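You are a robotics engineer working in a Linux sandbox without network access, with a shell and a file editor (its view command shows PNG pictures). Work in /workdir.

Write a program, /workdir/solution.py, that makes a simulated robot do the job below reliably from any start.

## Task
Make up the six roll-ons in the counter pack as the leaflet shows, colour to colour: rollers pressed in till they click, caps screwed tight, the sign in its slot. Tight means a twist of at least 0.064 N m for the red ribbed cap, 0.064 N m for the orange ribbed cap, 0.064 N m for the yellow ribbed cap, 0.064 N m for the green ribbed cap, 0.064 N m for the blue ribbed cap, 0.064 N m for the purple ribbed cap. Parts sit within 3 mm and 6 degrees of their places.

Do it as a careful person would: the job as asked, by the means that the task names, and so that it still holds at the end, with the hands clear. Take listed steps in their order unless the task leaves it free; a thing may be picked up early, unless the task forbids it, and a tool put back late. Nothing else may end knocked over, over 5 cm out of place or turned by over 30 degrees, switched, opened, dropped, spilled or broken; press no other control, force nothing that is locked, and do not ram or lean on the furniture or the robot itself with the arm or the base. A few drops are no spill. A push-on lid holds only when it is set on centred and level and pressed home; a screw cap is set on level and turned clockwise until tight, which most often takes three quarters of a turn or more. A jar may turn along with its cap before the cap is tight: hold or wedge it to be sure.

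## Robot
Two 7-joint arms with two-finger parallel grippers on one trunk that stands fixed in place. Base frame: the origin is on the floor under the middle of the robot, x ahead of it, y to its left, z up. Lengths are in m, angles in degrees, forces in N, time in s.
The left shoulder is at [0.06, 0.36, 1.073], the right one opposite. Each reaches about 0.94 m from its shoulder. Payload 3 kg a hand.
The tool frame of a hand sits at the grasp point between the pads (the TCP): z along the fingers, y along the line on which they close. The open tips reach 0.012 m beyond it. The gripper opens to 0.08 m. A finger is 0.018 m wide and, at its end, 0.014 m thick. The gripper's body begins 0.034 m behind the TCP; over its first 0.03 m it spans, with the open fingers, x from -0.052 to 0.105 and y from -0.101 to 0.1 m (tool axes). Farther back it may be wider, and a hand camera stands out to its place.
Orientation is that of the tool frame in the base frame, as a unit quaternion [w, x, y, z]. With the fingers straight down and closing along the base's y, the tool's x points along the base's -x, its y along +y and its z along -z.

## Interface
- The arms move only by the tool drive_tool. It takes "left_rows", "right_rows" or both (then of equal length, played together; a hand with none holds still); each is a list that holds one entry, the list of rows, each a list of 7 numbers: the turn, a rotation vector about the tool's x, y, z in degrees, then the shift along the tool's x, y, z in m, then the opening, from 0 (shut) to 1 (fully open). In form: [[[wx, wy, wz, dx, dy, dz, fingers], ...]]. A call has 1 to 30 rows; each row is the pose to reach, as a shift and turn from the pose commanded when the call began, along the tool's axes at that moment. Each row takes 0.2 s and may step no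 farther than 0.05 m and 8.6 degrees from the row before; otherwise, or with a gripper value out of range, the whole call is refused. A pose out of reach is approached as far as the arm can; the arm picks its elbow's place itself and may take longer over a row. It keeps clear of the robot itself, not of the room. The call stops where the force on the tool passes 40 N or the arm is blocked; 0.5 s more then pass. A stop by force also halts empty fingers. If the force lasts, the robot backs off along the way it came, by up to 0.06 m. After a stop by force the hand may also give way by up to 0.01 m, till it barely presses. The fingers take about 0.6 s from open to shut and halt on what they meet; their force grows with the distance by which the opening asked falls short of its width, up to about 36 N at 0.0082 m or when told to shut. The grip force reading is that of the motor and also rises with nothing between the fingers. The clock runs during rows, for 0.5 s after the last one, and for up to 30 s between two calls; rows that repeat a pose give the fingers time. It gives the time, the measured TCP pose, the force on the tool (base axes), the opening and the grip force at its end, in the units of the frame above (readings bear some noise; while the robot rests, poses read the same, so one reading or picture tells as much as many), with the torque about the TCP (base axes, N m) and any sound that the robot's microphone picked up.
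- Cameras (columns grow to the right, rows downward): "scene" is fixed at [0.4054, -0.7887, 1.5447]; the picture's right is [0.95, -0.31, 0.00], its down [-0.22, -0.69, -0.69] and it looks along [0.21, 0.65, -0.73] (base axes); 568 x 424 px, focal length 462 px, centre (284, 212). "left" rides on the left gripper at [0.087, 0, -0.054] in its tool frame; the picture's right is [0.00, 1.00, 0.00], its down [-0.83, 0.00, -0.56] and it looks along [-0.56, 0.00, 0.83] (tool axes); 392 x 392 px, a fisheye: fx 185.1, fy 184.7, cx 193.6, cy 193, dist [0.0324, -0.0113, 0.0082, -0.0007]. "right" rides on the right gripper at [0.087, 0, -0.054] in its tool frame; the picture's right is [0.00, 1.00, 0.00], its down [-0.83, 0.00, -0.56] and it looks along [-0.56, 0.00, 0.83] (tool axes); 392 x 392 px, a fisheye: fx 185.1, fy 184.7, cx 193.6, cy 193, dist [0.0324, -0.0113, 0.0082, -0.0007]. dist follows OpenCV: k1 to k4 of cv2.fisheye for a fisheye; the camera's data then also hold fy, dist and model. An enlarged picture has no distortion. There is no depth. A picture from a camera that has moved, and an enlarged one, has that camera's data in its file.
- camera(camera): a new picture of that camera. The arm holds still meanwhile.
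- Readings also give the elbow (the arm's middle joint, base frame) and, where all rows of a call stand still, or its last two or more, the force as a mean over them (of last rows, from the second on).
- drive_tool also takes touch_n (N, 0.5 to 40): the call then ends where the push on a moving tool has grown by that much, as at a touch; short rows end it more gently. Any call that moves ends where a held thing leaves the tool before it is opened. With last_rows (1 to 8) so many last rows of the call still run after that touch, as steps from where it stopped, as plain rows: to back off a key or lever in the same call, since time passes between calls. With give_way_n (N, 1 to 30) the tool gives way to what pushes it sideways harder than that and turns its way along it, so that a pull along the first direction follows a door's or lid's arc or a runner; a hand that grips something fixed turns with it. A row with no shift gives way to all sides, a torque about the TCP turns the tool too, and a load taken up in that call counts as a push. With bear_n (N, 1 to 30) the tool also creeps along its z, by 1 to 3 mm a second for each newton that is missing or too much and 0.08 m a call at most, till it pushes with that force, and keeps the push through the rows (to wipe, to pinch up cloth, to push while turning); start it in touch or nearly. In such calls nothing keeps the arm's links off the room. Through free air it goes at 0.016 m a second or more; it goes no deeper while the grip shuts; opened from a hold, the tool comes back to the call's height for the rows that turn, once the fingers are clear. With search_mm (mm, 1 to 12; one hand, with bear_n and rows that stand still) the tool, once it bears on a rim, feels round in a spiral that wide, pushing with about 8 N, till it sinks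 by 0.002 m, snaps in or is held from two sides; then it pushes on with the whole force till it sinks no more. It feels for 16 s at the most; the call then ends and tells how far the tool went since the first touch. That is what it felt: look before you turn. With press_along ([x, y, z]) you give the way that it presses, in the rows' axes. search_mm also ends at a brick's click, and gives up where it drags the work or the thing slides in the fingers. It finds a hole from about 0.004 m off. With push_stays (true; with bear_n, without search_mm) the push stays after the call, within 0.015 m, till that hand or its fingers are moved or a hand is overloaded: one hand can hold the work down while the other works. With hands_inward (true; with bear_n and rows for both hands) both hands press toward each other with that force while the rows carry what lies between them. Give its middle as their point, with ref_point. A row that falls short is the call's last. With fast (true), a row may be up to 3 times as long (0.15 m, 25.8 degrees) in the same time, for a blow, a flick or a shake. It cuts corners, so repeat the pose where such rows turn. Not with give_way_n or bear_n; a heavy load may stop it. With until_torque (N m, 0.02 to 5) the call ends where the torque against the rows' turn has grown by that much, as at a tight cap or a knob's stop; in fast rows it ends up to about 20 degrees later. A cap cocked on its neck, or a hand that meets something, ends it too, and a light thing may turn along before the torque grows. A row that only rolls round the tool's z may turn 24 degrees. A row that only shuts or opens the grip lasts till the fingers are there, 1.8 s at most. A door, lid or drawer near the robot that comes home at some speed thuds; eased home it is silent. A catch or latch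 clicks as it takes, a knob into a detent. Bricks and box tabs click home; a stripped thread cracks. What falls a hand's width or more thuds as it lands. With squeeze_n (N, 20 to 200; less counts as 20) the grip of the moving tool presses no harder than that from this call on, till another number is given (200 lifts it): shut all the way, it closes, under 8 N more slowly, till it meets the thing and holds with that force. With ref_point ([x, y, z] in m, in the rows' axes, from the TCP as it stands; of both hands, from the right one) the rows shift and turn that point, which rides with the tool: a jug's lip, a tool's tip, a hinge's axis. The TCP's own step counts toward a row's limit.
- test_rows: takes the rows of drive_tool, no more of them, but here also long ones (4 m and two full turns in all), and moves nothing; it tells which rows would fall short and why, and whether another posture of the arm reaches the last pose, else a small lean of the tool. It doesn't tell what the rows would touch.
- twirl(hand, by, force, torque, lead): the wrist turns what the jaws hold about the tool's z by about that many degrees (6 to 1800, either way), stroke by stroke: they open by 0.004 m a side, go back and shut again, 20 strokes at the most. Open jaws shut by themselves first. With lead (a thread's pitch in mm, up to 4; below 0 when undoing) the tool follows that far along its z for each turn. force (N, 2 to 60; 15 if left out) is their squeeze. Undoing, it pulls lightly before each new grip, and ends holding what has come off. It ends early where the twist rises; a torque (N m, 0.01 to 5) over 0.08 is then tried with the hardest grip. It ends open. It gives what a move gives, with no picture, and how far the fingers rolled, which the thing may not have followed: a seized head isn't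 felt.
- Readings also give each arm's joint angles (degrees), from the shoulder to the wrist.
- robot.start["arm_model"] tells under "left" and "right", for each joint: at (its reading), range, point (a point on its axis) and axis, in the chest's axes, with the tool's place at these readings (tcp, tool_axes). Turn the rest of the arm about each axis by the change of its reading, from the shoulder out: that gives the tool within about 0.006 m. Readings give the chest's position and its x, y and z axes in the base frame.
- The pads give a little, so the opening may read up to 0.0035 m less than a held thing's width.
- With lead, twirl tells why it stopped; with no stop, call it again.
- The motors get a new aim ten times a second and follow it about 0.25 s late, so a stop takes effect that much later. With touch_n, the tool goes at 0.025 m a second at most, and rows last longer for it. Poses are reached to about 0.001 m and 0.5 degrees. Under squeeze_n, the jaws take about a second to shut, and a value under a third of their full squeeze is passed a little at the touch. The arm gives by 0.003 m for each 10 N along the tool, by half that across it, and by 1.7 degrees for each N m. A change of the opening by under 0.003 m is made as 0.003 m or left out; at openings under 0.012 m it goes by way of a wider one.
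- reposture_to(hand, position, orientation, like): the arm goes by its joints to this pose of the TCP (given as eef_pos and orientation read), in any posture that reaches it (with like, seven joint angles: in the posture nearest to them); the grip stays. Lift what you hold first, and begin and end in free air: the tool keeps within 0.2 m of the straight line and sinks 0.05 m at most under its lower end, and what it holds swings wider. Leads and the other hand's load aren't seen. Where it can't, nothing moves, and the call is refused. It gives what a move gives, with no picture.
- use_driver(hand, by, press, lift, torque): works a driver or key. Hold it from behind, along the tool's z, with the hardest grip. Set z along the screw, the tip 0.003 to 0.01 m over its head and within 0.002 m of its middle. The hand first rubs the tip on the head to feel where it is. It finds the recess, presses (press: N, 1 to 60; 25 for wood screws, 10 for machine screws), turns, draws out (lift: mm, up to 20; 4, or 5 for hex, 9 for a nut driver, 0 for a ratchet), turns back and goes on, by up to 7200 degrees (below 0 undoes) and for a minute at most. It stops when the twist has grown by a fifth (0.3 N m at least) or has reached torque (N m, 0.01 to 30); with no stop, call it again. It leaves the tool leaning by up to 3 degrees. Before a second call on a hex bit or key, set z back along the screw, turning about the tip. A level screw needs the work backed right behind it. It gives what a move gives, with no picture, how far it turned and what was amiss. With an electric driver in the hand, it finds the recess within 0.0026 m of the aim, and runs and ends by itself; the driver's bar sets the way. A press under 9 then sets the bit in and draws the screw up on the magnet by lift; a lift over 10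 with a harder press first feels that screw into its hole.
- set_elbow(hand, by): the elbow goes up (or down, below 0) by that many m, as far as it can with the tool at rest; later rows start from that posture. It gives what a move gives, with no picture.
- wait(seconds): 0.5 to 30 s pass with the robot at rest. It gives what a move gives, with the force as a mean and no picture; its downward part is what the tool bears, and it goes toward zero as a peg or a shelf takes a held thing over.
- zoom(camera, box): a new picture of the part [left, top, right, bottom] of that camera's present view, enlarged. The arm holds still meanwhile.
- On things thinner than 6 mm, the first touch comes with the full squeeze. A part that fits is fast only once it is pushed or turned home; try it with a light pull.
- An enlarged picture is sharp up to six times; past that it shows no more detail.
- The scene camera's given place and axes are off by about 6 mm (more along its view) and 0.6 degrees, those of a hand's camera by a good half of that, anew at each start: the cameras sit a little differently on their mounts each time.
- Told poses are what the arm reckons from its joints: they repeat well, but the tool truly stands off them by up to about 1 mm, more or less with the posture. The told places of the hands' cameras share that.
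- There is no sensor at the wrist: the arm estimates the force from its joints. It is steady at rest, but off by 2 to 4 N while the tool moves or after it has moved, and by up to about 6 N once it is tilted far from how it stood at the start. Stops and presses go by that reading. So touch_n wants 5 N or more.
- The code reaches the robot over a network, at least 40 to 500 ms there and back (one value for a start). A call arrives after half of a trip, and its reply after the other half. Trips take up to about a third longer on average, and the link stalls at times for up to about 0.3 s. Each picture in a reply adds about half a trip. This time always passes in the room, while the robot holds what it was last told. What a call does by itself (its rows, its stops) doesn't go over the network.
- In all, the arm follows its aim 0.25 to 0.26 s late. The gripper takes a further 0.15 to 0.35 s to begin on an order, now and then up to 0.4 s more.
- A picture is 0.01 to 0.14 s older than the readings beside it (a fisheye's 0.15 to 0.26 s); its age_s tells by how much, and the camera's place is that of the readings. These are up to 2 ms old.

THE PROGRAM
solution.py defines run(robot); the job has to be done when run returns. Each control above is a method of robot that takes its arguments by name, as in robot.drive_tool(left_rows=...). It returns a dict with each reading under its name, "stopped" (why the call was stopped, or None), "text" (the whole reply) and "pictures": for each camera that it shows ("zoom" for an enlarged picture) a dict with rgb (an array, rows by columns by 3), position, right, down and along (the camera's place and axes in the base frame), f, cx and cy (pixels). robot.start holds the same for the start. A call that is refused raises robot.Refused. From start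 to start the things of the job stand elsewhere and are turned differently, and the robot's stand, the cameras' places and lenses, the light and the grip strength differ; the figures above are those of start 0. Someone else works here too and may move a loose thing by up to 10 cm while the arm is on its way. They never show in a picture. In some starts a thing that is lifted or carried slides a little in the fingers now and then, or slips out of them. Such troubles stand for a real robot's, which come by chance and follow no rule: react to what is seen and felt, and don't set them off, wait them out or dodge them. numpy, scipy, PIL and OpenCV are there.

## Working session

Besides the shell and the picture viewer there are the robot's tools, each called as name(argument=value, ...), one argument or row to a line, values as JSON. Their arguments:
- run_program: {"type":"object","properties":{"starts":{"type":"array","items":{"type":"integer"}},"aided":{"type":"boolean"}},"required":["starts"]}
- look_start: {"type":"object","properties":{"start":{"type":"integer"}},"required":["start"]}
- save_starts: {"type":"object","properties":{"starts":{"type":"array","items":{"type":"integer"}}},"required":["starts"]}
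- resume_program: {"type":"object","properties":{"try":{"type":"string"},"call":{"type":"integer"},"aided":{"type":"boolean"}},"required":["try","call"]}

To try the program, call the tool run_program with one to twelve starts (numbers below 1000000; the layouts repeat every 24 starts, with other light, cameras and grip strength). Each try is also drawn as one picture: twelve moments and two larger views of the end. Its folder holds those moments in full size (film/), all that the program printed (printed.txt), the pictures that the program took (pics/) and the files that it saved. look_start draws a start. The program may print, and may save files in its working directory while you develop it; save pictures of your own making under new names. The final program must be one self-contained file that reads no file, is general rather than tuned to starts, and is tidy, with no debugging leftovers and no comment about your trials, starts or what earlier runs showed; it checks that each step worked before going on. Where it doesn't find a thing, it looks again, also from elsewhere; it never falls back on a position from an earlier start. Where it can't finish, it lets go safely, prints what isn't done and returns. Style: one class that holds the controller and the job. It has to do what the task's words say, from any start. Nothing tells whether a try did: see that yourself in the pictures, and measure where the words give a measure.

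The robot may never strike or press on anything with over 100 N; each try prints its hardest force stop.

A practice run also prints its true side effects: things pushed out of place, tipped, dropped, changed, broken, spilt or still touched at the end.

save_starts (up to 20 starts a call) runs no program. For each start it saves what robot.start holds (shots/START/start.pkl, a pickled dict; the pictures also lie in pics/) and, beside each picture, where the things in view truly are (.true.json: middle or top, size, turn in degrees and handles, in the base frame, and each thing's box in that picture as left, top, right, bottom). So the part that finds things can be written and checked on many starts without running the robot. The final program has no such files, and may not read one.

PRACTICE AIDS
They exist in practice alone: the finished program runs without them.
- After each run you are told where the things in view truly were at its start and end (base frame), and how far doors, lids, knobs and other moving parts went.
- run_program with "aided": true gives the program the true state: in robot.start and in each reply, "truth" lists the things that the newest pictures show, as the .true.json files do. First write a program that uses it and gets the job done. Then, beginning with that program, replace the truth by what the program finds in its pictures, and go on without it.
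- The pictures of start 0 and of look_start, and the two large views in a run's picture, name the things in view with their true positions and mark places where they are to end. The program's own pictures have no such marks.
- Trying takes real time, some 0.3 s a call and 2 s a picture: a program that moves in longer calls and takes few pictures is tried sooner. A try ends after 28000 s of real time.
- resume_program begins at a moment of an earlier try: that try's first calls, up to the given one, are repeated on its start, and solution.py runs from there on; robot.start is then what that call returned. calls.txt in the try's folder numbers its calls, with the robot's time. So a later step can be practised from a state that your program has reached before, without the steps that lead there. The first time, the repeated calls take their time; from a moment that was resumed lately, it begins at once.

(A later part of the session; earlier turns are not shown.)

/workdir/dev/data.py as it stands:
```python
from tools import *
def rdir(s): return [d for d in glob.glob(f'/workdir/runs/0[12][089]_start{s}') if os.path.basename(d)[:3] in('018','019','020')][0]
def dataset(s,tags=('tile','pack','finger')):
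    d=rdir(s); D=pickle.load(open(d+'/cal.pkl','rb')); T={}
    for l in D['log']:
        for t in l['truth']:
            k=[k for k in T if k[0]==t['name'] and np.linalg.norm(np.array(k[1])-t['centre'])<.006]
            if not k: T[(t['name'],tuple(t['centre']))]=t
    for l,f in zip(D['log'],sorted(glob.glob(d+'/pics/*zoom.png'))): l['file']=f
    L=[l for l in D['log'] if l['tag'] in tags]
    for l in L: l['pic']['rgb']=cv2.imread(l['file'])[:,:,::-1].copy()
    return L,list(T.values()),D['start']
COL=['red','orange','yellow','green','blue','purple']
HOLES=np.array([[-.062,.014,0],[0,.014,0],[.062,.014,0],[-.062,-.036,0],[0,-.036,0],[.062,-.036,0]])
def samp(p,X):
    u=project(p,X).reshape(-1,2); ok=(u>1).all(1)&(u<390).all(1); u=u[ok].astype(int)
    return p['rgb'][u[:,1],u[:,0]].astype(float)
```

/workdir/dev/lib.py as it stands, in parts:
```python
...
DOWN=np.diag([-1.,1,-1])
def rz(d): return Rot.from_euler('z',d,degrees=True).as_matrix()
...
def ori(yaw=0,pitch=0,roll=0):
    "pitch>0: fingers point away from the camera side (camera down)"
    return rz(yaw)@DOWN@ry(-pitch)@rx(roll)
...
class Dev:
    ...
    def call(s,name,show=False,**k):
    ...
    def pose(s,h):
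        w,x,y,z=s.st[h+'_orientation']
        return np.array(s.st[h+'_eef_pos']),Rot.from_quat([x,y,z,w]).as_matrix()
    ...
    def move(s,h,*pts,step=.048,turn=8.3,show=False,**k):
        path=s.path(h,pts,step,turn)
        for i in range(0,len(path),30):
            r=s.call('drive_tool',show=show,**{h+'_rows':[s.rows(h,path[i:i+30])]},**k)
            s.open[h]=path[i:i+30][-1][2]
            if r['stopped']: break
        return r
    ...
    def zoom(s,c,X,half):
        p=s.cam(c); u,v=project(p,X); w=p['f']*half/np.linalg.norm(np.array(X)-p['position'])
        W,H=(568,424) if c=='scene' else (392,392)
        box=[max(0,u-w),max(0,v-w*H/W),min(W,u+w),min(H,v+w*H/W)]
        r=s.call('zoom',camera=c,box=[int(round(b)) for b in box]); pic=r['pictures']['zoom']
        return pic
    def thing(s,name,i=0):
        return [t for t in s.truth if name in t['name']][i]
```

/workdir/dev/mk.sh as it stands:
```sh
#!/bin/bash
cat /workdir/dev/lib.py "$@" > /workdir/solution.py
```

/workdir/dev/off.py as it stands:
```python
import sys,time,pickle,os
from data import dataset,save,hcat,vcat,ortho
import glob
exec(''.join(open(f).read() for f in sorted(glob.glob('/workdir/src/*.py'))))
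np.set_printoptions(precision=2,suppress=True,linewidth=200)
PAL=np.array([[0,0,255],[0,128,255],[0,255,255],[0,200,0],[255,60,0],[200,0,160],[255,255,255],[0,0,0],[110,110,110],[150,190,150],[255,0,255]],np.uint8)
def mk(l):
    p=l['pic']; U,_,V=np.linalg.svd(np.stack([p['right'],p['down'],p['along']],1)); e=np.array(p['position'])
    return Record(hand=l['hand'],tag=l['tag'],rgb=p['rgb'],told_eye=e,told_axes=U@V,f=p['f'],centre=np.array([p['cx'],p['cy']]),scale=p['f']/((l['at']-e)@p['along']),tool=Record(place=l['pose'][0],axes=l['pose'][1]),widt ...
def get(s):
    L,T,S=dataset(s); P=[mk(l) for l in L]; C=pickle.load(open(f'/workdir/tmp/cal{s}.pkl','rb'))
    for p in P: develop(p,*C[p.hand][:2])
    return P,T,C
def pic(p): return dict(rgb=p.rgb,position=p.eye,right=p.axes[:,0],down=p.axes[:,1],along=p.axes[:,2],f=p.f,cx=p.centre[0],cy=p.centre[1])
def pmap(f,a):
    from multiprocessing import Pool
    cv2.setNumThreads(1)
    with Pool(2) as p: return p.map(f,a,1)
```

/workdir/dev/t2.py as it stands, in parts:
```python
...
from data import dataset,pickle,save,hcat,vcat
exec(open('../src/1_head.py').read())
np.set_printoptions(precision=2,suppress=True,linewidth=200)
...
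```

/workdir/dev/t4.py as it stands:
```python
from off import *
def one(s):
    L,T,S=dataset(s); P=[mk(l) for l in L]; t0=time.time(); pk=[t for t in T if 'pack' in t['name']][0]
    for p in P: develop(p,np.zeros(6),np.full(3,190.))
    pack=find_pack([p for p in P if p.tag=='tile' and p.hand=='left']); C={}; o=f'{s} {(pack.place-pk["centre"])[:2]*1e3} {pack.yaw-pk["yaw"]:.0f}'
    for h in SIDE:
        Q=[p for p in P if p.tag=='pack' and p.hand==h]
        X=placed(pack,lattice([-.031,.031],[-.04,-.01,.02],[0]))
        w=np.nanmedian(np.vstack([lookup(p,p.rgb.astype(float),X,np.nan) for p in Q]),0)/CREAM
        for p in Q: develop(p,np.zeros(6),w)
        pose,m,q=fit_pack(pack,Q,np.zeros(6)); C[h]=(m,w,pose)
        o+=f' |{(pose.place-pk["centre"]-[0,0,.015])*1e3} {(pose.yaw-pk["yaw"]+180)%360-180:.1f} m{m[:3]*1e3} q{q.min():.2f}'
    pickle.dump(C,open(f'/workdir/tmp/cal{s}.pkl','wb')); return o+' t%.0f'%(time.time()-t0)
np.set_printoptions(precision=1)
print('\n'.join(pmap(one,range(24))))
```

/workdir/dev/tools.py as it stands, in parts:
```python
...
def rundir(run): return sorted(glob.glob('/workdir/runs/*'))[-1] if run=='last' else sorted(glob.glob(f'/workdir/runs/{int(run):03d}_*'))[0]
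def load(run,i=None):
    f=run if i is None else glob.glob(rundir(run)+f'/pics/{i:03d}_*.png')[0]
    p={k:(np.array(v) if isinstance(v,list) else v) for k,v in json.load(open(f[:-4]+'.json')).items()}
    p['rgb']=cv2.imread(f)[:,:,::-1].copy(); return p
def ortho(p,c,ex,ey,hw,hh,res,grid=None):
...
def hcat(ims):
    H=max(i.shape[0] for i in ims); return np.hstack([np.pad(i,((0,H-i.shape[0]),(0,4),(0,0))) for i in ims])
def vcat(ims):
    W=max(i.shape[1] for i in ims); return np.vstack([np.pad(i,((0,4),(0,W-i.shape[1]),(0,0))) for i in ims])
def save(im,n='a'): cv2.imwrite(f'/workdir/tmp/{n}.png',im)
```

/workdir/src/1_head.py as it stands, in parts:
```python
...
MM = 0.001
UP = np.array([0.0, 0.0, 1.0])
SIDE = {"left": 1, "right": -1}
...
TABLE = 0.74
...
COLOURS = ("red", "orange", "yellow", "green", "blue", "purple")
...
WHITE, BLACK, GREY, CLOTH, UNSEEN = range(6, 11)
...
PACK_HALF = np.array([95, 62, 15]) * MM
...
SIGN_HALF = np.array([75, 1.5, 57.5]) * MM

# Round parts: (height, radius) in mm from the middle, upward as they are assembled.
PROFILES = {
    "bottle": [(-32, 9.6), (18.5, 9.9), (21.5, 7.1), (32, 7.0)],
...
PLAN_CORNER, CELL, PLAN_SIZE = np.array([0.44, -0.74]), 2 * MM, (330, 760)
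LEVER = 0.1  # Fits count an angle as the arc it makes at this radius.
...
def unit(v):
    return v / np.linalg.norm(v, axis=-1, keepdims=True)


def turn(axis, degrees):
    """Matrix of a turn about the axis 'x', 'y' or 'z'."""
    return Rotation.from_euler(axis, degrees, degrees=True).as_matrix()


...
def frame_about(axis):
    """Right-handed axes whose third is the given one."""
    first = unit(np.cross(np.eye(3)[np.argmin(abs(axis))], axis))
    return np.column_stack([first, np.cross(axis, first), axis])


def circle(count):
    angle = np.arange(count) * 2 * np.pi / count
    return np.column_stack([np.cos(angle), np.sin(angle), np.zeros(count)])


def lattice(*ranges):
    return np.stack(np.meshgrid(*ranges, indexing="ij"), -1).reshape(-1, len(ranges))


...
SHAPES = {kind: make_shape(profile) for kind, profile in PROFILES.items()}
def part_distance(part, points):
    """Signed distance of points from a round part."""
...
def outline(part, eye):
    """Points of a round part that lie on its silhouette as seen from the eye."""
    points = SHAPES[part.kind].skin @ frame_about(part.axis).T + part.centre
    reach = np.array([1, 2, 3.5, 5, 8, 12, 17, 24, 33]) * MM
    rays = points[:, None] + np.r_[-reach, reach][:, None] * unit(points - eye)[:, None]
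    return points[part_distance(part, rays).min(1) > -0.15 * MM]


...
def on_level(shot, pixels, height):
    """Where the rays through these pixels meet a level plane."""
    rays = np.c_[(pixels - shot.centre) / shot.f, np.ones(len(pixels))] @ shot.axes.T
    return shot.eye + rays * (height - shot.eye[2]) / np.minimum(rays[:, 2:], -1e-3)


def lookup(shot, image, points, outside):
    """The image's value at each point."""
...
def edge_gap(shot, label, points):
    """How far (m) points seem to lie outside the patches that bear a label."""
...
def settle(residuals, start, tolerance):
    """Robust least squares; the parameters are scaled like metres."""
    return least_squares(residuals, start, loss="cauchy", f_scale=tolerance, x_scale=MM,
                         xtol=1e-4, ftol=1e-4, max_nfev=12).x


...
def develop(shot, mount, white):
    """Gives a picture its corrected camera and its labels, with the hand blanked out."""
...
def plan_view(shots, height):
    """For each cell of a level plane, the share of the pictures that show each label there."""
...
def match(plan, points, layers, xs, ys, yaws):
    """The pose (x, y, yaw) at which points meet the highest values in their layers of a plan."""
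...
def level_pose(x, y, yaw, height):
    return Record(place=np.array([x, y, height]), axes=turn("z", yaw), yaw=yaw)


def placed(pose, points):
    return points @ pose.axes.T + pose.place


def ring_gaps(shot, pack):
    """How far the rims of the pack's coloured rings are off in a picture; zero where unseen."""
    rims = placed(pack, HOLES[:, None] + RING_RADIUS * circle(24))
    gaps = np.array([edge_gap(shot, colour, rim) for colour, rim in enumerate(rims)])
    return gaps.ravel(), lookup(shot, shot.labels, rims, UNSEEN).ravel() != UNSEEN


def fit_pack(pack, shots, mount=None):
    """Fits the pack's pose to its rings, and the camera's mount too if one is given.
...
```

```bash
cd /workdir/dev; export OMP_NUM_THREADS=1 OPENBLAS_NUM_THREADS=1; cat > t5.py <<'E'
from off import *
import off
def one(s):
    P,T,C=get(s); pk=[t for t in T if 'pack' in t['name']][0]; o=''
    for h in SIDE:
        Q=[p for p in P if p.tag=='pack' and p.hand==h]; m,w,pose=C[h]
        for k in range(4): pose,m,q=fit_pack(pose,Q,m)
        for p in Q: develop(p,m,w)
        per=np.array([(fit_pack(pose,[p])[0].place-pose.place)[:2]*1e3 for p in Q])
        bias=[np.median(ring_gaps(p,pose)[0])*1e3 for p in Q]
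        o+=f'{s} {h} {(pose.place-pk["centre"]-[0,0,.015])*1e3} {(pose.yaw-pk["yaw"]+180)%360-180:.1f} m{m[:3]*1e3} {np.degrees(m[3:]/LEVER)} q{q} per {np.linalg.norm(per,axis=1)} bias {np.mean(bias):.2f}\n'
    return o
np.set_printoptions(precision=1)
print(''.join(pmap(one,[1,2,7,10,13,23])))
E
python3 -W ignore t5.py
```

```text
1 left [-0.5  0.6 -0.3] -0.1 m[-5.9 -3.8 -0.4] [ 0.3 -0.  -0.1] q[0.7 0.9 0.9 0.8 1.  0.7 0.9 0.8] per [0.8 0.5 0.4 0.7 0.3 1.6 0.3 0.5] bias 0.20
1 right [ 2.9 -1.6 -1.7] -1.6 m[ 3.2 -3.  -7.6] [-0.2 -1.2  1.2] q[0.6 0.7 0.7 0.6 0.5 0.8 0.3 0.8] per [1.2 1.9 2.1 3.3 2.6 1.8 3.3 1.5] bias 0.31
2 left [-0.6  0.   2.3] -0.5 m[ 5.7 -2.7 -2.6] [-0.5 -0.4  0.4] q[0.6 0.8 0.8 0.8 0.8 0.8 0.9 0.4] per [0.7 2.7 0.1 3.8 1.1 1.9 0.2 2.4] bias 0.28
2 right [-0.4  0.4  1.6] -0.5 m[ 0.9  1.1 -1.9] [-0.6 -0.   0.5] q[0.7 0.9 0.9 0.8 0.4 1.  0.2 0.9] per [0.9 1.5 0.4 1.4 2.4 2.2 3.1 0.5] bias 0.16
7 left [-0.2 -0.2  2.4] -0.7 m[ 1.1 -1.7 -5.1] [-0.6 -0.1  0.5] q[0.7 1.  0.7 0.4 0.8 0.8 0.9 0.7] per [0.6 2.5 0.6 5.9 1.8 1.8 0.8 1.5] bias 0.18
7 right [-0.6  0.2  0.6] 0.2 m[ 3.3 -0.6 -8.2] [-0.5 -0.6  0.1] q[0.6 1.  0.9 0.1 0.9 1.  0.8 0.6] per [1.3 0.6 0.1 4.2 0.2 0.8 0.6 1. ] bias 0.19
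10 left [ 0.3 -2.6  1.5] -1.4 m[ 2.7 -5.4 -1.3] [-0.5 -0.4  1. ] q[0.8 0.8 0.9 0.1 0.9 0.9 0.9 0.9] per [0.2 1.3 0.8 4.  1.7 2.2 0.9 0.9] bias 0.30
10 right [ 2.5 -1.1 -1. ] -0.9 m[-4.  -0.8 -5.5] [ 0.2 -0.6  0.3] q[0.6 0.7 0.4 0.8 0.9 0.9 0.8 0.8] per [0.2 1.2 2.7 0.7 1.  1.4 1.2 0.8] bias 0.26
13 left [-0.2 -1.1 -0.4] -0.1 m[-5.2  0.3  1.2] [-0.2 -0.5  0.3] q[0.5 0.8 0.8 0.8 0.3 1.  0.9 0.8] per [1.  1.  0.5 0.2 2.2 0.9 0.2 0.6] bias 0.28
13 right [ 0.1 -0.7 -1. ] -0.6 m[ 2.8  1.5 -3. ] [ 0.2 -0.   0.6] q[0.6 0.7 1.  1.  0.2 0.8 1.  0.9] per [1.  1.9 0.2 1.7 2.4 0.1 0.1 0.2] bias 0.16
23 left [-0.1 -2.   0.6] -1.3 m[ 1.  -2.2 -0.2] [ 0.1 -0.7  0.8] q[0.7 0.8 0.9 0.2 0.8 0.9 0.9 0.7] per [0.7 0.3 0.  4.4 0.4 0.5 0.1 1. ] bias 0.22
23 right [ 0.4 -1.2 -0.6] -0.4 m[ 2.5 -1.1  0.5] [-0.1 -0.6 -0. ] q[0.5 0.9 0.8 0.9 0.3 0.9 0.3 0.7] per [1.1 0.7 0.4 1.3 2.4 0.5 2.6 0.3] bias 0.21
```

```bash
cd /workdir; cat > dev/e10.py <<'E'
def run(robot):
    d=Dev(robot); log=[]
    pk=np.array(d.thing('pack')['centre'])+[0,0,.015]
    def shot(h,X,half,tag):
        p=d.zoom(h,X,half); log.append(dict(hand=h,tag=tag,pic=p,n=d.n,pose=d.pose(h),opening=d.st[h+'_opening'],at=X,joints=d.st[h+'_joint angles']))
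    park={'left':[.45,.45,1.08],'right':[.45,-.45,1.08]}
    for h in park: d.move(h,(park[h],DOWN))
    for h,sg in (('left',1),('right',-1)):
        d.move(h,([.7,sg*.25,1.02],ori(-sg*90)))
        for yaw,pitch,z in ((180,0,.93),(135,20,.95),(90,-25,.93),(90,25,.97),(45,0,.92),(0,25,.97),(0,-20,.93),(-45,0,.93)):
            R=ori(-sg*yaw,pitch); P=np.r_[pk[:2],z]+R@[-.087,0,.054]*[1,1,0]-rz(-sg*yaw)@[(z-.72)*np.tan(np.radians(pitch+24)),0,0]
            P[0]=min(P[0],.78)
            sh=np.array([.06,sg*.36,P[2]]); v=P-sh
            if np.linalg.norm(v)>.74: P=sh+v*.74/np.linalg.norm(v)
            d.move(h,(P,R,1)); shot(h,pk,.11,'a'); shot(h,pk,.11,'b'); d.call('wait',seconds=1); shot(h,pk,.11,'c')
        d.move(h,(park[h],DOWN,1))
    pickle.dump(log,open('cal.pkl','wb'))
E
sh dev/mk.sh dev/e10.py
```

```text
(no output)
```

run_program(
  starts=[7],
  aided=true,
)

```text
start 7: the program ran to its end; ended at 86 s after 86 calls; force stops 0; side effects: none; picture: runs/022_start7/film.png
truly, at the start (base frame, m): counter pack middle [0.731, 0.075, 0.755], turned -16.0 degrees; red slim bottle middle [0.874, 0.338, 0.75], turned -85.0 degrees; orange slim bottle middle [0.863, 0.441, 0.772], turned 31.0 degrees; yellow slim bottle middle [0.738, 0.256, 0.772], turned 34.0 degrees; green slim bottle middle [0.597, 0.32, 0.756], turned -77.0 degrees; blue slim bottle middle [0.73, 0.346, 0.778], turned 6.0 degrees; purple slim bottle middle [0.587, 0.397, 0.778], turned -87.0 degrees; black sign middle [0.779, 0.439, 0.805], turned -87.0 degrees; roller plug middle [0.685, -0.374, 0.747], turned -36.0 degrees; red ribbed cap middle [0.714, -0.317, 0.756], turned 46.0 degrees; roller plug middle [0.732, -0.166, 0.753], turned 166.0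 degrees; orange ribbed cap middle [0.581, -0.222, 0.757], turned -2.0 degrees; roller plug middle [0.749, -0.316, 0.753], turned 156.0 degrees; yellow ribbed cap middle [0.594, -0.115, 0.756], turned 26.0 degrees; roller plug middle [0.606, -0.21, 0.753], turned 178.0 degrees; green ribbed cap middle [0.641, -0.334, 0.757], turned -174.0 degrees
truly, at the end (base frame, m): counter pack middle [0.731, 0.075, 0.755], turned -16.0 degrees; red slim bottle middle [0.874, 0.338, 0.75], turned -85.0 degrees; orange slim bottle middle [0.863, 0.441, 0.772], turned 31.0 degrees; yellow slim bottle middle [0.738, 0.256, 0.772], turned 34.0 degrees; green slim bottle middle [0.597, 0.32, 0.756], turned -77.0 degrees; blue slim bottle middle [0.73, 0.346, 0.778], turned 6.0 degrees; purple slim bottle middle [0.587, 0.397, 0.778], turned -87.0 degrees; black sign middle [0.779, 0.439, 0.805], turned -87.0 degrees; roller plug middle [0.685, -0.374, 0.747], turned -36.0 degrees; red ribbed cap middle [0.714, -0.317, 0.756], turned 46.0 degrees; roller plug middle [0.732, -0.166, 0.753], turned 166.0 degrees; orange ribbed cap middle [0.581, -0.222, 0.757], turned -2.0 degrees; roller plug middle [0.749, -0.316, 0.753], turned 156.0 degrees; yellow ribbed cap middle [0.594, -0.115, 0.756], turned 26.0 degrees; roller plug middle [0.606, -0.21, 0.753], turned 178.0 degrees; green ribbed cap middle [0.641, -0.334, 0.757], turned -174.0 degrees
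```

```bash
cd /workdir/dev; export OMP_NUM_THREADS=1 OPENBLAS_NUM_THREADS=1; cat > t6.py <<'E'
from off import *
from tools import rundir
L=pickle.load(open(rundir('last')+'/cal.pkl','rb')); C=pickle.load(open('/workdir/tmp/cal7.pkl','rb'))
np.set_printoptions(precision=1)
for h in SIDE:
  for tag in 'abc':
    l=[l for l in L if l['hand']==h and l['tag']==tag]; Q=[mk(x) for x in l]; m,w,pose=C[h]
    for p in Q: develop(p,m,w)
    for k in range(3): pose,m,q=fit_pack(pose,Q,m)
    for p in Q: develop(p,m,w)
    per=np.array([(fit_pack(pose,[p])[0].place-pose.place)[:2]*1e3 for p in Q])
    print(h,tag,(pose.place-[.731,.075,.77])*1e3,m[:3]*1e3,np.degrees(m[3:]/LEVER),np.linalg.norm(per,axis=1),[x['pic'].get('age_s') for x in l][:3])
    if tag=='a': A=Q
    else: print('   moved',np.array([np.linalg.norm(p.told_eye-a.told_eye)*1e3 for p,a in zip(Q,A)]),np.array([np.degrees(Rotation.from_matrix(p.told_axes.T@a.told_axes).magnitude()) for p,a in zip(Q,A)]))
E
python3 -W ignore t6.py
```

```text
left a [-0.6  0.1  0.4] [-1.2  0.9 -3.9] [ 0.2  0.5 -0.8] [0.6 1.6 0.6 0.6 0.8 0.2 1.  0.5] [0.216, 0.246, 0.218]
left b [-0.3 -0.1  0.6] [-0.7  0.6 -3.7] [0.1 0.2 0.4] [0.3 0.4 0.4 1.  1.  0.7 0.4 0.6] [0.246, 0.243, 0.215]
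   moved [0.3 0.5 0.1 0.1 0.3 0.1 0.  0.1] [0.1 0.  0.  0.  0.1 0.  0.  0. ]
left c [-0.2  0.1  0.4] [-0.8  0.4 -3.4] [ 0.1  0.4 -0.3] [0.3 0.1 0.1 0.7 0.2 0.5 0.2 0.1] [0.236, 0.233, 0.214]
   moved [0.6 0.4 0.2 0.9 0.8 0.1 0.4 0.1] [0.2 0.1 0.1 0.  0.2 0.  0.1 0.1]
right a [ 0.5 -0.8 -0.7] [-0.7 -3.8 -8.2] [-1.2  0.   1.4] [0.4 1.2 1.2 2.  0.7 2.2 2.4 0.6] [0.225, 0.222, 0.25]
right b [-0.3 -0.2 -0.8] [ 1.2 -1.4 -6.5] [-0.5 -0.2  0.2] [0.2 1.1 1.1 0.8 0.4 1.2 0.7 0.4] [0.222, 0.229, 0.247]
   moved [0.1 0.6 0.5 0.4 0.3 0.2 0.4 0.3] [0.  0.1 0.1 0.1 0.  0.  0.  0.1]
right c [ 0.1 -0.4 -0.4] [ 1.4 -0.4 -7.2] [-0.4 -0.3  0.4] [0.2 0.5 0.3 0.5 0.2 0.3 0.4 0.2] [0.235, 0.232, 0.246]
   moved [0.1 1.1 0.1 0.2 0.3 0.2 0.4 0.2] [0.  0.2 0.1 0.  0.1 0.1 0.1 0.2]
```

```bash
cd /workdir/dev; export OMP_NUM_THREADS=1 OPENBLAS_NUM_THREADS=1; sed -i "s/pose,m,q=fit_pack(pack,Q,np.zeros(6))/Q2=[p for i,p in enumerate([p for p in P if p.tag=='tile' and p.hand==h]) if i%6 and ring_gaps(p,pack)[1].sum()>60]; [develop(p,np.zeros(6),w) for p in Q2]; pose,m,q=fit_pack(pack,Q+Q2*3,np.zeros(6))/" t4.py; python3 -W ignore t4.py >/dev/null; cat > t7.py <<'E'
from off import *
P,T,C=get(21); Tl=[p for p in P if p.tag=='tile']
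def med(S,c,ex,ey,hw,hh,res,grid):
    A=np.array([ortho(pic(p),c,ex,ey,hw,hh,res).astype(float) for p in S]); A[A.sum(-1)==0]=np.nan
    im=np.nan_to_num(np.nanmedian(A,0)).astype(np.uint8)
    g=ortho(dict(pic(S[0]),rgb=np.zeros((392,392,3),np.uint8)),c,ex,ey,hw,hh,res,grid); m=g.sum(-1)>0; im[m]=im[m]*.6+g[m]*.9*(g[m].max(-1,keepdims=True)>0)*.4+0; im[(g[...,1]==0)&m]=(255,0,255)
    return im
a=med([p for p in Tl if p.hand=='left'],[.70,.335,.766],[0,-1,0],[-1,0,0],.16,.16,.0006,.02)
b=med([p for p in Tl if p.hand=='right'],[.70,-.27,.756],[0,-1,0],[-1,0,0],.16,.16,.0006,.02)
t=np.radians(3); c=ortho(pic(Tl[9]),[.801,.335,.805],[0,-1,0],[-np.sin(t),0,-np.cos(t)],.08,.08,.0003,.01)
save(hcat([a,b,c]))
E
python3 -W ignore t7.py
```

```text
(no output)
```

View /workdir/tmp/a.png

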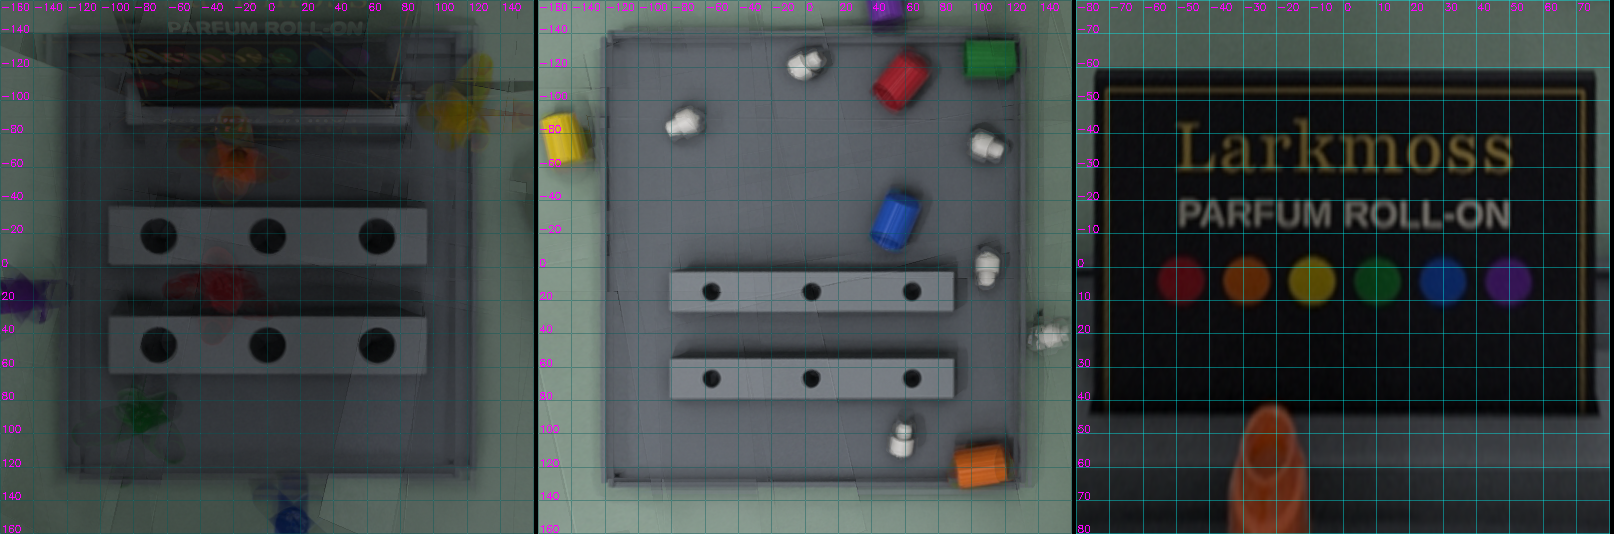

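```bash
cd /workdir/dev; export OMP_NUM_THREADS=1 OPENBLAS_NUM_THREADS=1; cat > t8.py <<'E'
from off import *
for s in (21,23,10):
  P,T,C=get(s); Tl=[p for i,p in enumerate([p for p in P if p.tag=='tile'])]
  sg=[t for t in T if 'sign' in t['name']][0]['centre']
  pv=plan_view(Tl,.748); m=cv2.morphologyEx((pv[...,CLOTH]<.5).astype(np.uint8),cv2.MORPH_OPEN,np.ones((21,21)))
  n,lab,st,ce=cv2.connectedComponentsWithStats(m)
  print(s,sg,[(round(.44+CELL*(q[1]-.5),3),round(.44+CELL*(q[1]+q[3]-.5),3),round(-.74+CELL*(q[0]-.5),3),round(-.74+CELL*(q[0]+q[2]-.5),3)) for q in st[1:] if 10000<q[4]<25000])
P,T,C=get(21); Tl=[p for p in P if p.tag=='tile']
ims=[ortho(pic(Tl[i]),[.80,.335,.762],[0,-1,0],[-1,0,0],.135,.06,.0004,.02) for i in (21,3,15)]
# leaflet: plane sweep
best=[]
for x0 in np.arange(.88,.96,.005):
  for sl in range(30,80,3):
    X=np.array([x0,0,.745])+lattice(np.arange(.03,.14,.003),np.arange(-.1,.2,.003))@np.array([[np.cos(np.radians(sl)),0,np.sin(np.radians(sl))],[0,1,0]])
    V=np.array([np.where(lookup(p,p.labels,X,UNSEEN)==UNSEEN,np.nan,lookup(p,p.rgb[...,2].astype(float)/C[p.hand][1][2],X,np.nan)) for p in P if p.tag!='finger'])
    best.append((np.nanmean(np.nanstd(V,0)[np.isfinite(V).sum(0)>2]),x0,sl))
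print(sorted(best)[:4])
pv=plan_view(Tl,.742); im=(pv[::-1,::-1,CLOTH]*255).astype(np.uint8)
save(hcat([vcat(ims),cv2.cvtColor(im,cv2.COLOR_GRAY2BGR)]))
E
python3 -W ignore t8.py
```

```text
21 [0.801, 0.335, 0.805] [(np.float64(0.563), np.float64(0.843), np.float64(-0.405), np.float64(-0.143)), (np.float64(0.563), np.float64(0.845), np.float64(0.203), np.float64(0.465)), (np.float64(0.887), np.float64(1.099), np.float64(-0.191), np.float64(0.243))]
23 [0.801, 0.385, 0.805] [(np.float64(0.439), np.float64(1.099), np.float64(0.327), np.float64(0.779)), (np.float64(0.561), np.float64(0.843), np.float64(-0.357), np.float64(-0.093)), (np.float64(0.563), np.float64(0.845), np.float64(0.253), np.float64(0.513)), (np.float64(0.927), np.float64(1.099), np.float64(-0.051), np.float64(0.387))]
10 [0.851, 0.335, 0.805] [(np.float64(0.591), np.float64(0.883), np.float64(-0.433), np.float64(-0.161)), (np.float64(0.613), np.float64(0.895), np.float64(0.203), np.float64(0.467))]
[(np.float64(0.12563955327663984), np.float64(0.88), 42), (np.float64(0.12572706267299702), np.float64(0.885), 45), (np.float64(0.12594481102594926), np.float64(0.885), 42), (np.float64(0.12604124796722624), np.float64(0.89), 48)]
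```

View /workdir/tmp/a.png

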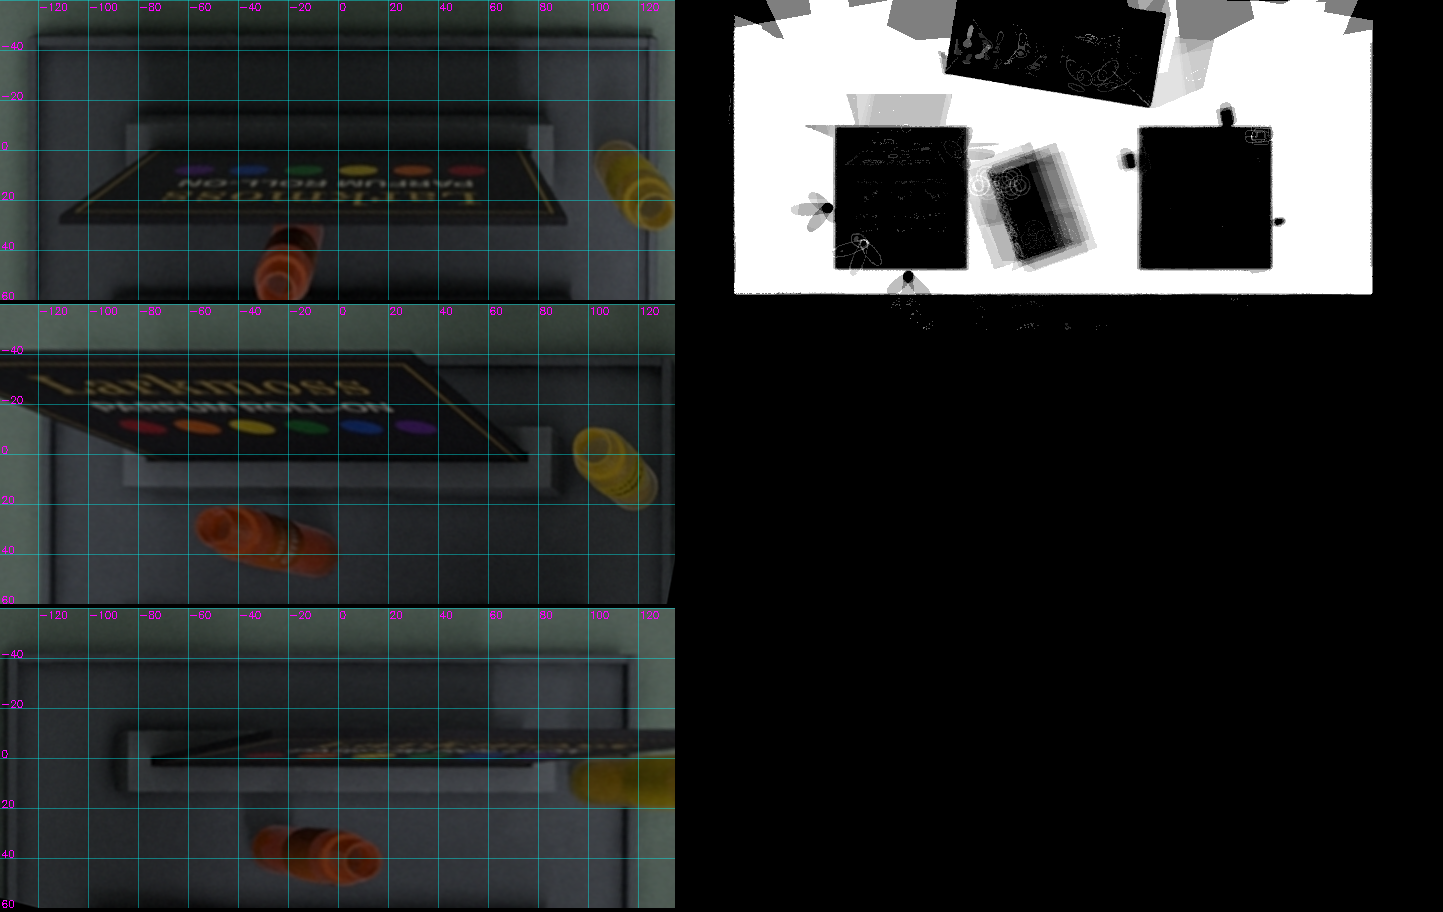

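```bash
cd /workdir; python3 - <<'E'
s=open('src/1_head.py').read()
s=s.replace("""
# Round parts:""","""SIGN_DOTS = np.array([[19.6 * (i - 2.5), 0, -4.2] for i in range(6)]) * MM

# Trays and what is fixed on them (x of the middle, half sizes, height of the top), in the tray's frame.
TRAY_HALF, TRAY_FLOOR, TRAY_RIM = np.array([140, 130]) * MM, 0.746, 0.750
FITTINGS = {"left": [(0.014, 0.017, 0.095, 0.766), (-0.051, 0.017, 0.095, 0.766), (0.095, 0.012, 0.085, 0.762)],
            "right": [(-0.018, 0.012, 0.085, 0.758), (-0.070, 0.012, 0.085, 0.758)]}
LEAFLET_HALF, LEAFLET_SLOPE = 0.215, 55

# Round parts:""")
open('src/1_head.py','w').write(s)
E
cat > src/2_find.py <<'E'


def border(half_x, half_y, step):
    """Points on the sides of a level rectangle."""
    xs, ys = (np.linspace(-half, half, 2 + int(2 * half / step)) for half in (half_x, half_y))
    return np.vstack([lattice(xs, [-half_y, half_y], [0]), lattice([-half_x, half_x], ys, [0])])


def find_furniture(shots):
    """The trays, the foot of the leaflet and the table's outline."""
    cloth = plan_view(shots, 0.745)[..., CLOTH]
    plan = cv2.GaussianBlur(np.dstack([cloth < 0.25, cloth > 0.25]).astype(np.float32), (0, 0), 1.5)
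    inner, outer = (border(*(TRAY_HALF + margin), 0.02) for margin in (-0.003, 0.003))
    rim, layers = np.vstack([inner, outer]), np.repeat([0, 1], [len(inner), len(outer)])
    trays = {}
    for hand, side in SIDE.items():
        pose = match(plan, rim, layers, np.arange(0.62, 0.85, 0.006), side * np.arange(0.02, 0.6, 0.006),
                     np.arange(-30, 31, 3))[1]
        trays[hand] = level_pose(*pose, 0)
    foot = lattice([0.005], np.linspace(-0.2, 0.2, 21), [0])
    ends = lattice([0.02, 0.04, 0.06], [-1, 1], [0])
    inner = np.vstack([foot, ends * [1, LEAFLET_HALF - 0.01, 0]])
    outer = np.vstack([foot - [0.01, 0, 0], ends * [1, LEAFLET_HALF + 0.01, 0]])
    pose = match(plan, np.vstack([inner, outer]), np.repeat([0, 1], len(inner)), np.arange(0.86, 1.03, 0.006),
                 np.arange(-0.3, 0.5, 0.008), np.arange(-30, 31, 3))[1]
    rows, columns = ((cloth > 0.5).mean(axis) > 0.2 for axis in (1, 0))
    front = PLAN_CORNER[0] + CELL * rows.argmax()
    sides = PLAN_CORNER[1] + CELL * np.flatnonzero(columns)[[0, -1]]
    return Record(trays=trays, leaflet=level_pose(*pose, TABLE), front=front, sides=sides)


def in_view(shot, points, sign=None):
    """Which points are in the picture, hidden neither by the fingers nor by the sign."""
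    seen = lookup(shot, shot.labels, points, UNSEEN) != UNSEEN
    return seen if sign is None else seen & ~behind_sign(shot.eye, points, sign)


def behind_sign(eye, points, sign):
    eye, points = (eye - sign.place) @ sign.axes, (points - sign.place) @ sign.axes
    crossing = eye + (points - eye) * (eye[1] / (eye[1] - points[..., 1:2] + 1e-9))
    return (eye[1] * points[..., 1] < 0) & (abs(crossing[..., ::2]) < SIGN_HALF[::2] + 2 * MM).all(-1)


def nudged(pose, x):
    """A pose after a shift and a small turn, both along its own axes."""
    return Record(place=pose.place + pose.axes @ x[:3],
                  axes=pose.axes @ Rotation.from_rotvec(x[3:] / LEVER).as_matrix())


def fit_sign(sign, shots, free, tolerances=(4, 1.5, 0.5)):
    """Fits the sign to its dots and its outline; free holds the ways it can move as rows."""
    dots = SIGN_DOTS[:, None] + 7 * MM * circle(10)[:, [0, 2, 1]]
    edge = border(SIGN_HALF[0], SIGN_HALF[2], 0.012)[:, [0, 2, 1]]
    edge = edge[edge[:, 2] > -0.035]
    for tolerance in tolerances:
        marks = []
        for shot in shots:
            facing = unit((shot.eye - sign.place) @ sign.axes)[1]
            if abs(facing) > 0.12:
                face = np.array([-np.sign(facing), 1, 1]), np.array([0, np.sign(facing) * SIGN_HALF[1], 0])
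                marks += [(shot, colour, dot * face[0] + face[1]) for colour, dot in enumerate(dots)]
                marks.append((shot, BLACK, edge - face[1] * (edge[:, 2:] > 0.055)))
        marks = [(shot, label, points[in_view(shot, placed(sign, points))]) for shot, label, points in marks]
        marks = [mark for mark in marks if len(mark[2])]
        if not marks:
            return sign, 0

        def gaps(x):
            pose = nudged(sign, x @ free)
            return np.concatenate([edge_gap(shot, label, placed(pose, points)) for shot, label, points in marks])

        x = settle(gaps, np.zeros(len(free)), tolerance * MM)
        sign, misfit = nudged(sign, x @ free), abs(gaps(x))
    return sign, np.mean(misfit < MM)


def find_sign(shots, tray):
    """The sign in its holder, where it can lean a little either way."""
    foot = placed(tray, np.array([FITTINGS["left"][2][0], 0, 0.748]))
    sign = Record(place=foot + SIGN_HALF[2] * UP, axes=turn("z", tray.yaw - 90))
    free = np.eye(6)[[0, 1, 3, 5]]
    free[2, 1] = -SIGN_HALF[2] / LEVER
    sign, quality = fit_sign(sign, shots, free)
    return sign if quality > 0.3 else None


def label_of(part):
    return WHITE if part.kind == "plug" else part.colour


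def coverage(shots, label, points, sign):
    """Share of the sightings of each set of points that bear the label."""
    hits = total = 0
    for shot in shots:
        seen = in_view(shot, points, sign)
        hits = hits + (seen & (lookup(shot, shot.labels, points, UNSEEN) == label)).sum(-1)
        total = total + seen.sum(-1)
    return hits / np.maximum(total, points.shape[-2] * min(len(shots), 2) * 0.6)


def fit_part(part, shots, sign=None, tolerances=(3, 1.2, 0.5), stiffness=0.02):
    """Fits a round part to its silhouettes and rates the fit from 0 to 1."""
    label, shape = label_of(part), SHAPES[part.kind]
    part = Record(**{**vars(part), "quality": 0})
    for tolerance in tolerances:
        views = [(shot, outline(part, shot.eye)) for shot in shots]
        views = [(shot, points[in_view(shot, points, sign)] - part.centre) for shot, points in views]
        views = [view for view in views if len(view[1]) > 5]
        if not views:
            return part
        sideways = frame_about(part.axis)[:, :2] / shape.half

        def gaps(x):
            tilt = Rotation.from_rotvec(sideways @ x[3:]).as_matrix()
            found = [edge_gap(shot, label, part.centre + x[:3] + points @ tilt.T) for shot, points in views]
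            return np.concatenate(found + [stiffness * x])

        x = settle(gaps, np.zeros(5), tolerance * MM)
        misfit = gaps(x)[:-5]
        part.centre, part.axis = part.centre + x[:3], Rotation.from_rotvec(sideways @ x[3:]).apply(part.axis)
    core = shape.core @ frame_about(part.axis).T + part.centre
    part.quality = np.mean(1 / (1 + (misfit / MM) ** 2)) * coverage(shots, label, core, sign) ** 0.5
    return part


def flipped(part):
    return Record(**{**vars(part), "axis": -part.axis})


def showing(shots, point):
    return [shot for shot in shots if in_view(shot, point[None])[0]]


def find_near(kind, colour, point, shots, sign, spread=0.006):
    """The best pose of a part near a point, from a wide choice of attitudes."""
    part, shape, shots = Record(kind=kind, colour=colour), SHAPES[kind], showing(shots, point)
    axes = np.vstack([UP] + [unit(circle(count) + rise * UP) for count, rise in ((6, 1.7), (12, 0.45), (16, 0))])
    cores = np.array([shape.core[::2] @ frame_about(axis).T for axis in axes])
    for shifts in (lattice(*[(-1, 0, 1)] * 3) * step for step in (1.5 * spread, spread, spread / 2)):
        points = point + shifts[:, None, None] + cores
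        scores = coverage(shots, label_of(part), points, sign) + np.zeros(points.shape[:2])
        scores -= 50 * np.maximum(TABLE + MM - points[..., 2].min(-1), 0)
        shift, attitude = np.unravel_index(scores.argmax(), scores.shape)
        point = point + shifts[shift]
    part.centre, part.axis, part.quality = point, axes[attitude], 0
    if scores.max() < 0.45:
        return part
    part = fit_part(part, shots, sign)
    if kind == "cap":
        return part
    return max(part, fit_part(flipped(part), shots, sign), key=lambda found: found.quality)


def find_parts(kind, colour, shots, sign, wanted):
    """All parts of a kind and colour at points that pass the test, the likeliest first."""
    label = label_of(Record(kind=kind, colour=colour))
    seeds = []
    for shot in shots:
        _, _, stats, middles = cv2.connectedComponentsWithStats((shot.labels == label).astype(np.uint8))
        area = stats[1:, cv2.CC_STAT_AREA] / (shot.scale * MM) ** 2
        middles = middles[1:][(area > 50) & (area < (700 if kind == "plug" else 3000))] + 0.5
        seeds += [on_level(shot, middles, height) for height in (0.749, 0.757, 0.766, 0.778)]
    seeds = np.vstack(seeds)
    seeds = seeds[wanted(seeds)]
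    scores = coverage(shots, label, seeds[:, None] + circle(5) * SHAPES[kind].radius / 2, sign)
    parts = []
    for _ in range(16 if kind == "plug" else 5):
        if not len(seeds) or scores.max() < 0.45:
            break
        seed = seeds[scores.argmax()]
        part = find_near(kind, colour, seed, shots, sign, SHAPES[kind].half / 3)
        scores[np.linalg.norm(seeds - seed, axis=1) < 0.012] = 0
        if part.quality > 0.3:
            scores[part_distance(part, seeds) < 3 * MM] = 0
            if all(part_distance(other, part.centre) > 0 for other in parts):
                parts.append(part)
    return sorted(parts, key=lambda part: -part.quality)
E
cd dev; export OMP_NUM_THREADS=1 OPENBLAS_NUM_THREADS=1; cat > t9.py <<'E'
from off import *
def one(s):
    P,T,C=get(s); Tl=[p for i,p in enumerate([p for p in P if p.tag=='tile'])]; t0=time.time()
    F=find_furniture(Tl); sign=find_sign([p for p in Tl if p.hand=='left'],F.trays['left']); t=[t for t in T if 'sign' in t['name']][0]
    o=f"{s} fr{F.front:.3f} lf{F.leaflet.place[:2]}"+(' NO SIGN' if sign is None else f" sign {(sign.place-t['centre'])*1e3} {np.degrees(np.arctan2(sign.axes[1,0],sign.axes[0,0]))-t['yaw']:.1f} {np.degrees(np.arccos(sign.axes[2,2]))-t['tilt']:.1f}")
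    pack=C['left'][2]
    def wanted(X):
        return (X[:,0]>F.front-.01)&(X[:,0]<1.05)&(X[:,1]>F.sides[0])&(X[:,1]<F.sides[1])&~(abs((X-pack.place)@pack.axes)[:,:2]<PACK_HALF[:2]).all(1)&~(((X-F.leaflet.place)@F.leaflet.axes)[:,0]>0)|((X[:,0]>.85)&(X[:,0]<1.05)&(abs((X-F.leaflet.place)@F.leaflet.axes)[:,1]>.22))
    R={}
    for kind in SHAPES:
        for c in ([None] if kind=='plug' else range(6)):
            R[kind,c]=find_parts(kind,c,Tl,sign,wanted)
    pickle.dump((F,sign,pack,R),open(f'/workdir/tmp/sc{s}.pkl','wb'))
    return o+' t%.0f'%(time.time()-t0)
np.set_printoptions(precision=2)
print('\n'.join(pmap(one,eval(sys.argv[1]))))
E
cat > t10.py <<'E'
from off import *
np.set_printoptions(precision=1)
E={k:[] for k in SHAPES}
for s in eval(sys.argv[1]):
    F,sign,pack,R=pickle.load(open(f'/workdir/tmp/sc{s}.pkl','rb')); L,T,S=dataset(s,()); o=f'{s}:'
    for (k,c),ps in R.items():
        if k=='plug':
            o+=' P'+','.join('%d'%(p.quality*100) for p in ps); tt=[t for t in T if 'plug' in t['name']]
        else:
            o+=' '+k[0]+','.join('%d'%(p.quality*100) for p in ps); tt=[t for t in T if COLOURS[c] in t['name'] and k in t['name']]
        for t in tt:
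            if not ps: o+='!none'; continue
            p=min(ps[:6],key=lambda p:np.linalg.norm(p.centre-t['centre'])) if k=='plug' else ps[0]
            e=(p.centre-t['centre'])*1e3; dt=np.degrees(np.arccos(p.axis[2]))-t['tilt']; E[k].append([*e,e@p.axis,dt])
            if np.linalg.norm(e)>3 or abs(dt)>12: o+=f'!{e}{dt:.0f}'
    print(o)
for k in E: print(k,np.median(E[k],0),np.median(np.abs(E[k]),0))
E
python3 -W ignore t9.py 'range(8)'; python3 t10.py 'range(8)'
```

```text
0 fr0.512 lf[ 0.92 -0.08] sign [ 0.24 -0.57  0.51] 0.4 -0.7 t12
1 fr0.562 lf[0.99 0.18] sign [-1.05 -0.86  0.5 ] -1.1 -1.4 t12
2 fr0.510 lf[0.95 0.11] sign [-0.31  0.98  0.52] -0.3 -0.5 t11
3 fr0.562 lf[0.96 0.16] sign [ 0.61 -0.59  0.58] -0.6 1.6 t12
4 fr0.512 lf[0.92 0.07] sign [-0.27  0.45  0.53] -0.7 -0.4 t11
5 fr0.512 lf[0.96 0.12] sign [-0.05  0.18  0.51] -0.2 -0.1 t13
6 fr0.562 lf[1.   0.03] sign [1.07 0.46 0.5 ] -0.5 -1.5 t10
7 fr0.512 lf[0.95 0.19] sign [ 0.48 -0.33  0.53] -0.2 -0.5 t10
0: b64,30 b82 b75 b57,35 b68,31 b50,35 P71,70,67,64,62,59,48,48,44,31,30![ 0.8 -0.7  1. ]36![0.8 0.3 1.8]-28![-1.2 -0.3 -3.9]-86 c86,47,46 c77,60 c74,70 c73,47 c89,55 c65,46
1: b55![-1.   1.5 -2.5]6 b72 b62 b46 b76,34 b59,37 P66,65,65,60,58,48,48,44,43,38,33![ 1.5 -0.4  3.3]-19![ 0.2 -1.3  4.4]36![ -61.4 -120.4    4.3]31![ 0.9 -1.   4.6]-37 c62,53 c70,61 c62,56,47![ 0.6 -1.2  0.7]-15 c80,44![ 0.7 -1.1  3.1]0 c84,59 c59,50
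2: b62,30 b79 b57,34 b40,34 b75 b53,30 P67,66,64,61,58,56,52,45![-1.7 -1.   3.4]28![-1.8  0.3  1.5]-61![-1.6 -2.   4.2]34![195.   -4.4   2.8]-7 c78,53 c62,54 c79,59,48 c65,45 c73,57 c80,46,37
3: b73,33 b81 b70 b46,32 b59![-0.2 -1.3 -2.8]3 b40,31![ 0.4 -0.8 -3.3]3 P71,70,69,62,59,56,46![ 0.7 -0.8  3. ]33![ 1.5 -1.   2.3]23![-0.8 -1.   0.5]-71![ 0.7 -0.6  3.2]-27 c76,54,44 c77,63,53 c68,61,48 c57,50 c72,53 c80,39
4: b73,34 b81 b82 b42,30![ 1.9 -0.9  4.4]17 b81 b40,33 P79,74,69,65,60,46,40![ 1.1 -0.5  3.4]32![0.2 1.3 1.5]-23![ 0.8 -1.9  5.6]-33![-0.7  0.6  2.9]-22 c76,57 c78,53 c78,58 c64,48,32 c84,60,54 c87,38
5: b54,33 b71,32 b62,34 b57,31 b81 b50 P75,65,54,49,47,46,45,34,33,32![37.2  4.4  2.2]-5![-1.2 -0.6  4.4]-26![-1.4 -0.7  2.5]27![ 0.2 -2.1  5.1]29 c82,54 c58,57,40 c63,55,54![-1.  -0.5  0.4]-18 c73,48 c74,60,52 c58,50
6: b69,30 b82,31 b65 b47,30![-1.1  1.8 -3. ]4 b75 b49,34![-0.9  0.1 -2.9]3 P71,68,64,63,60,56,42,41![ 0.6 -0.3  1.5]-18![ 0.  -1.5  3.7]65![ 1.3 -0.8  2.4]-27![ 1.5 -0.5  0.9]-14 c87,55 c79,55 c79,51 c85,42 c70,56 c64,44
7: b54,34 b73,30 b69 b55,30 b70,32 b56 P63,62,60,58,54,53![-0.9 -2.1  0.6]-57![-0.7 -1.2  3.4]31![ 0.4 -1.6  2.3]28![-0.3 -1.8  3.1]37 c78,45,38 c74,60 c67,62 c73,53 c75,59 c51,50
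bottle [-0.3  0.1 -0.6 -0.3  1.5] [0.5 0.4 1.3 0.8 2.4]
plug [ 0.2 -0.8  2.6 -0.6 -6.3] [ 0.8  0.9  2.8  1.5 27.7]
cap [-0.  -0.7  0.4  0.  -0.7] [0.6 0.8 0.6 0.7 1.4]
```

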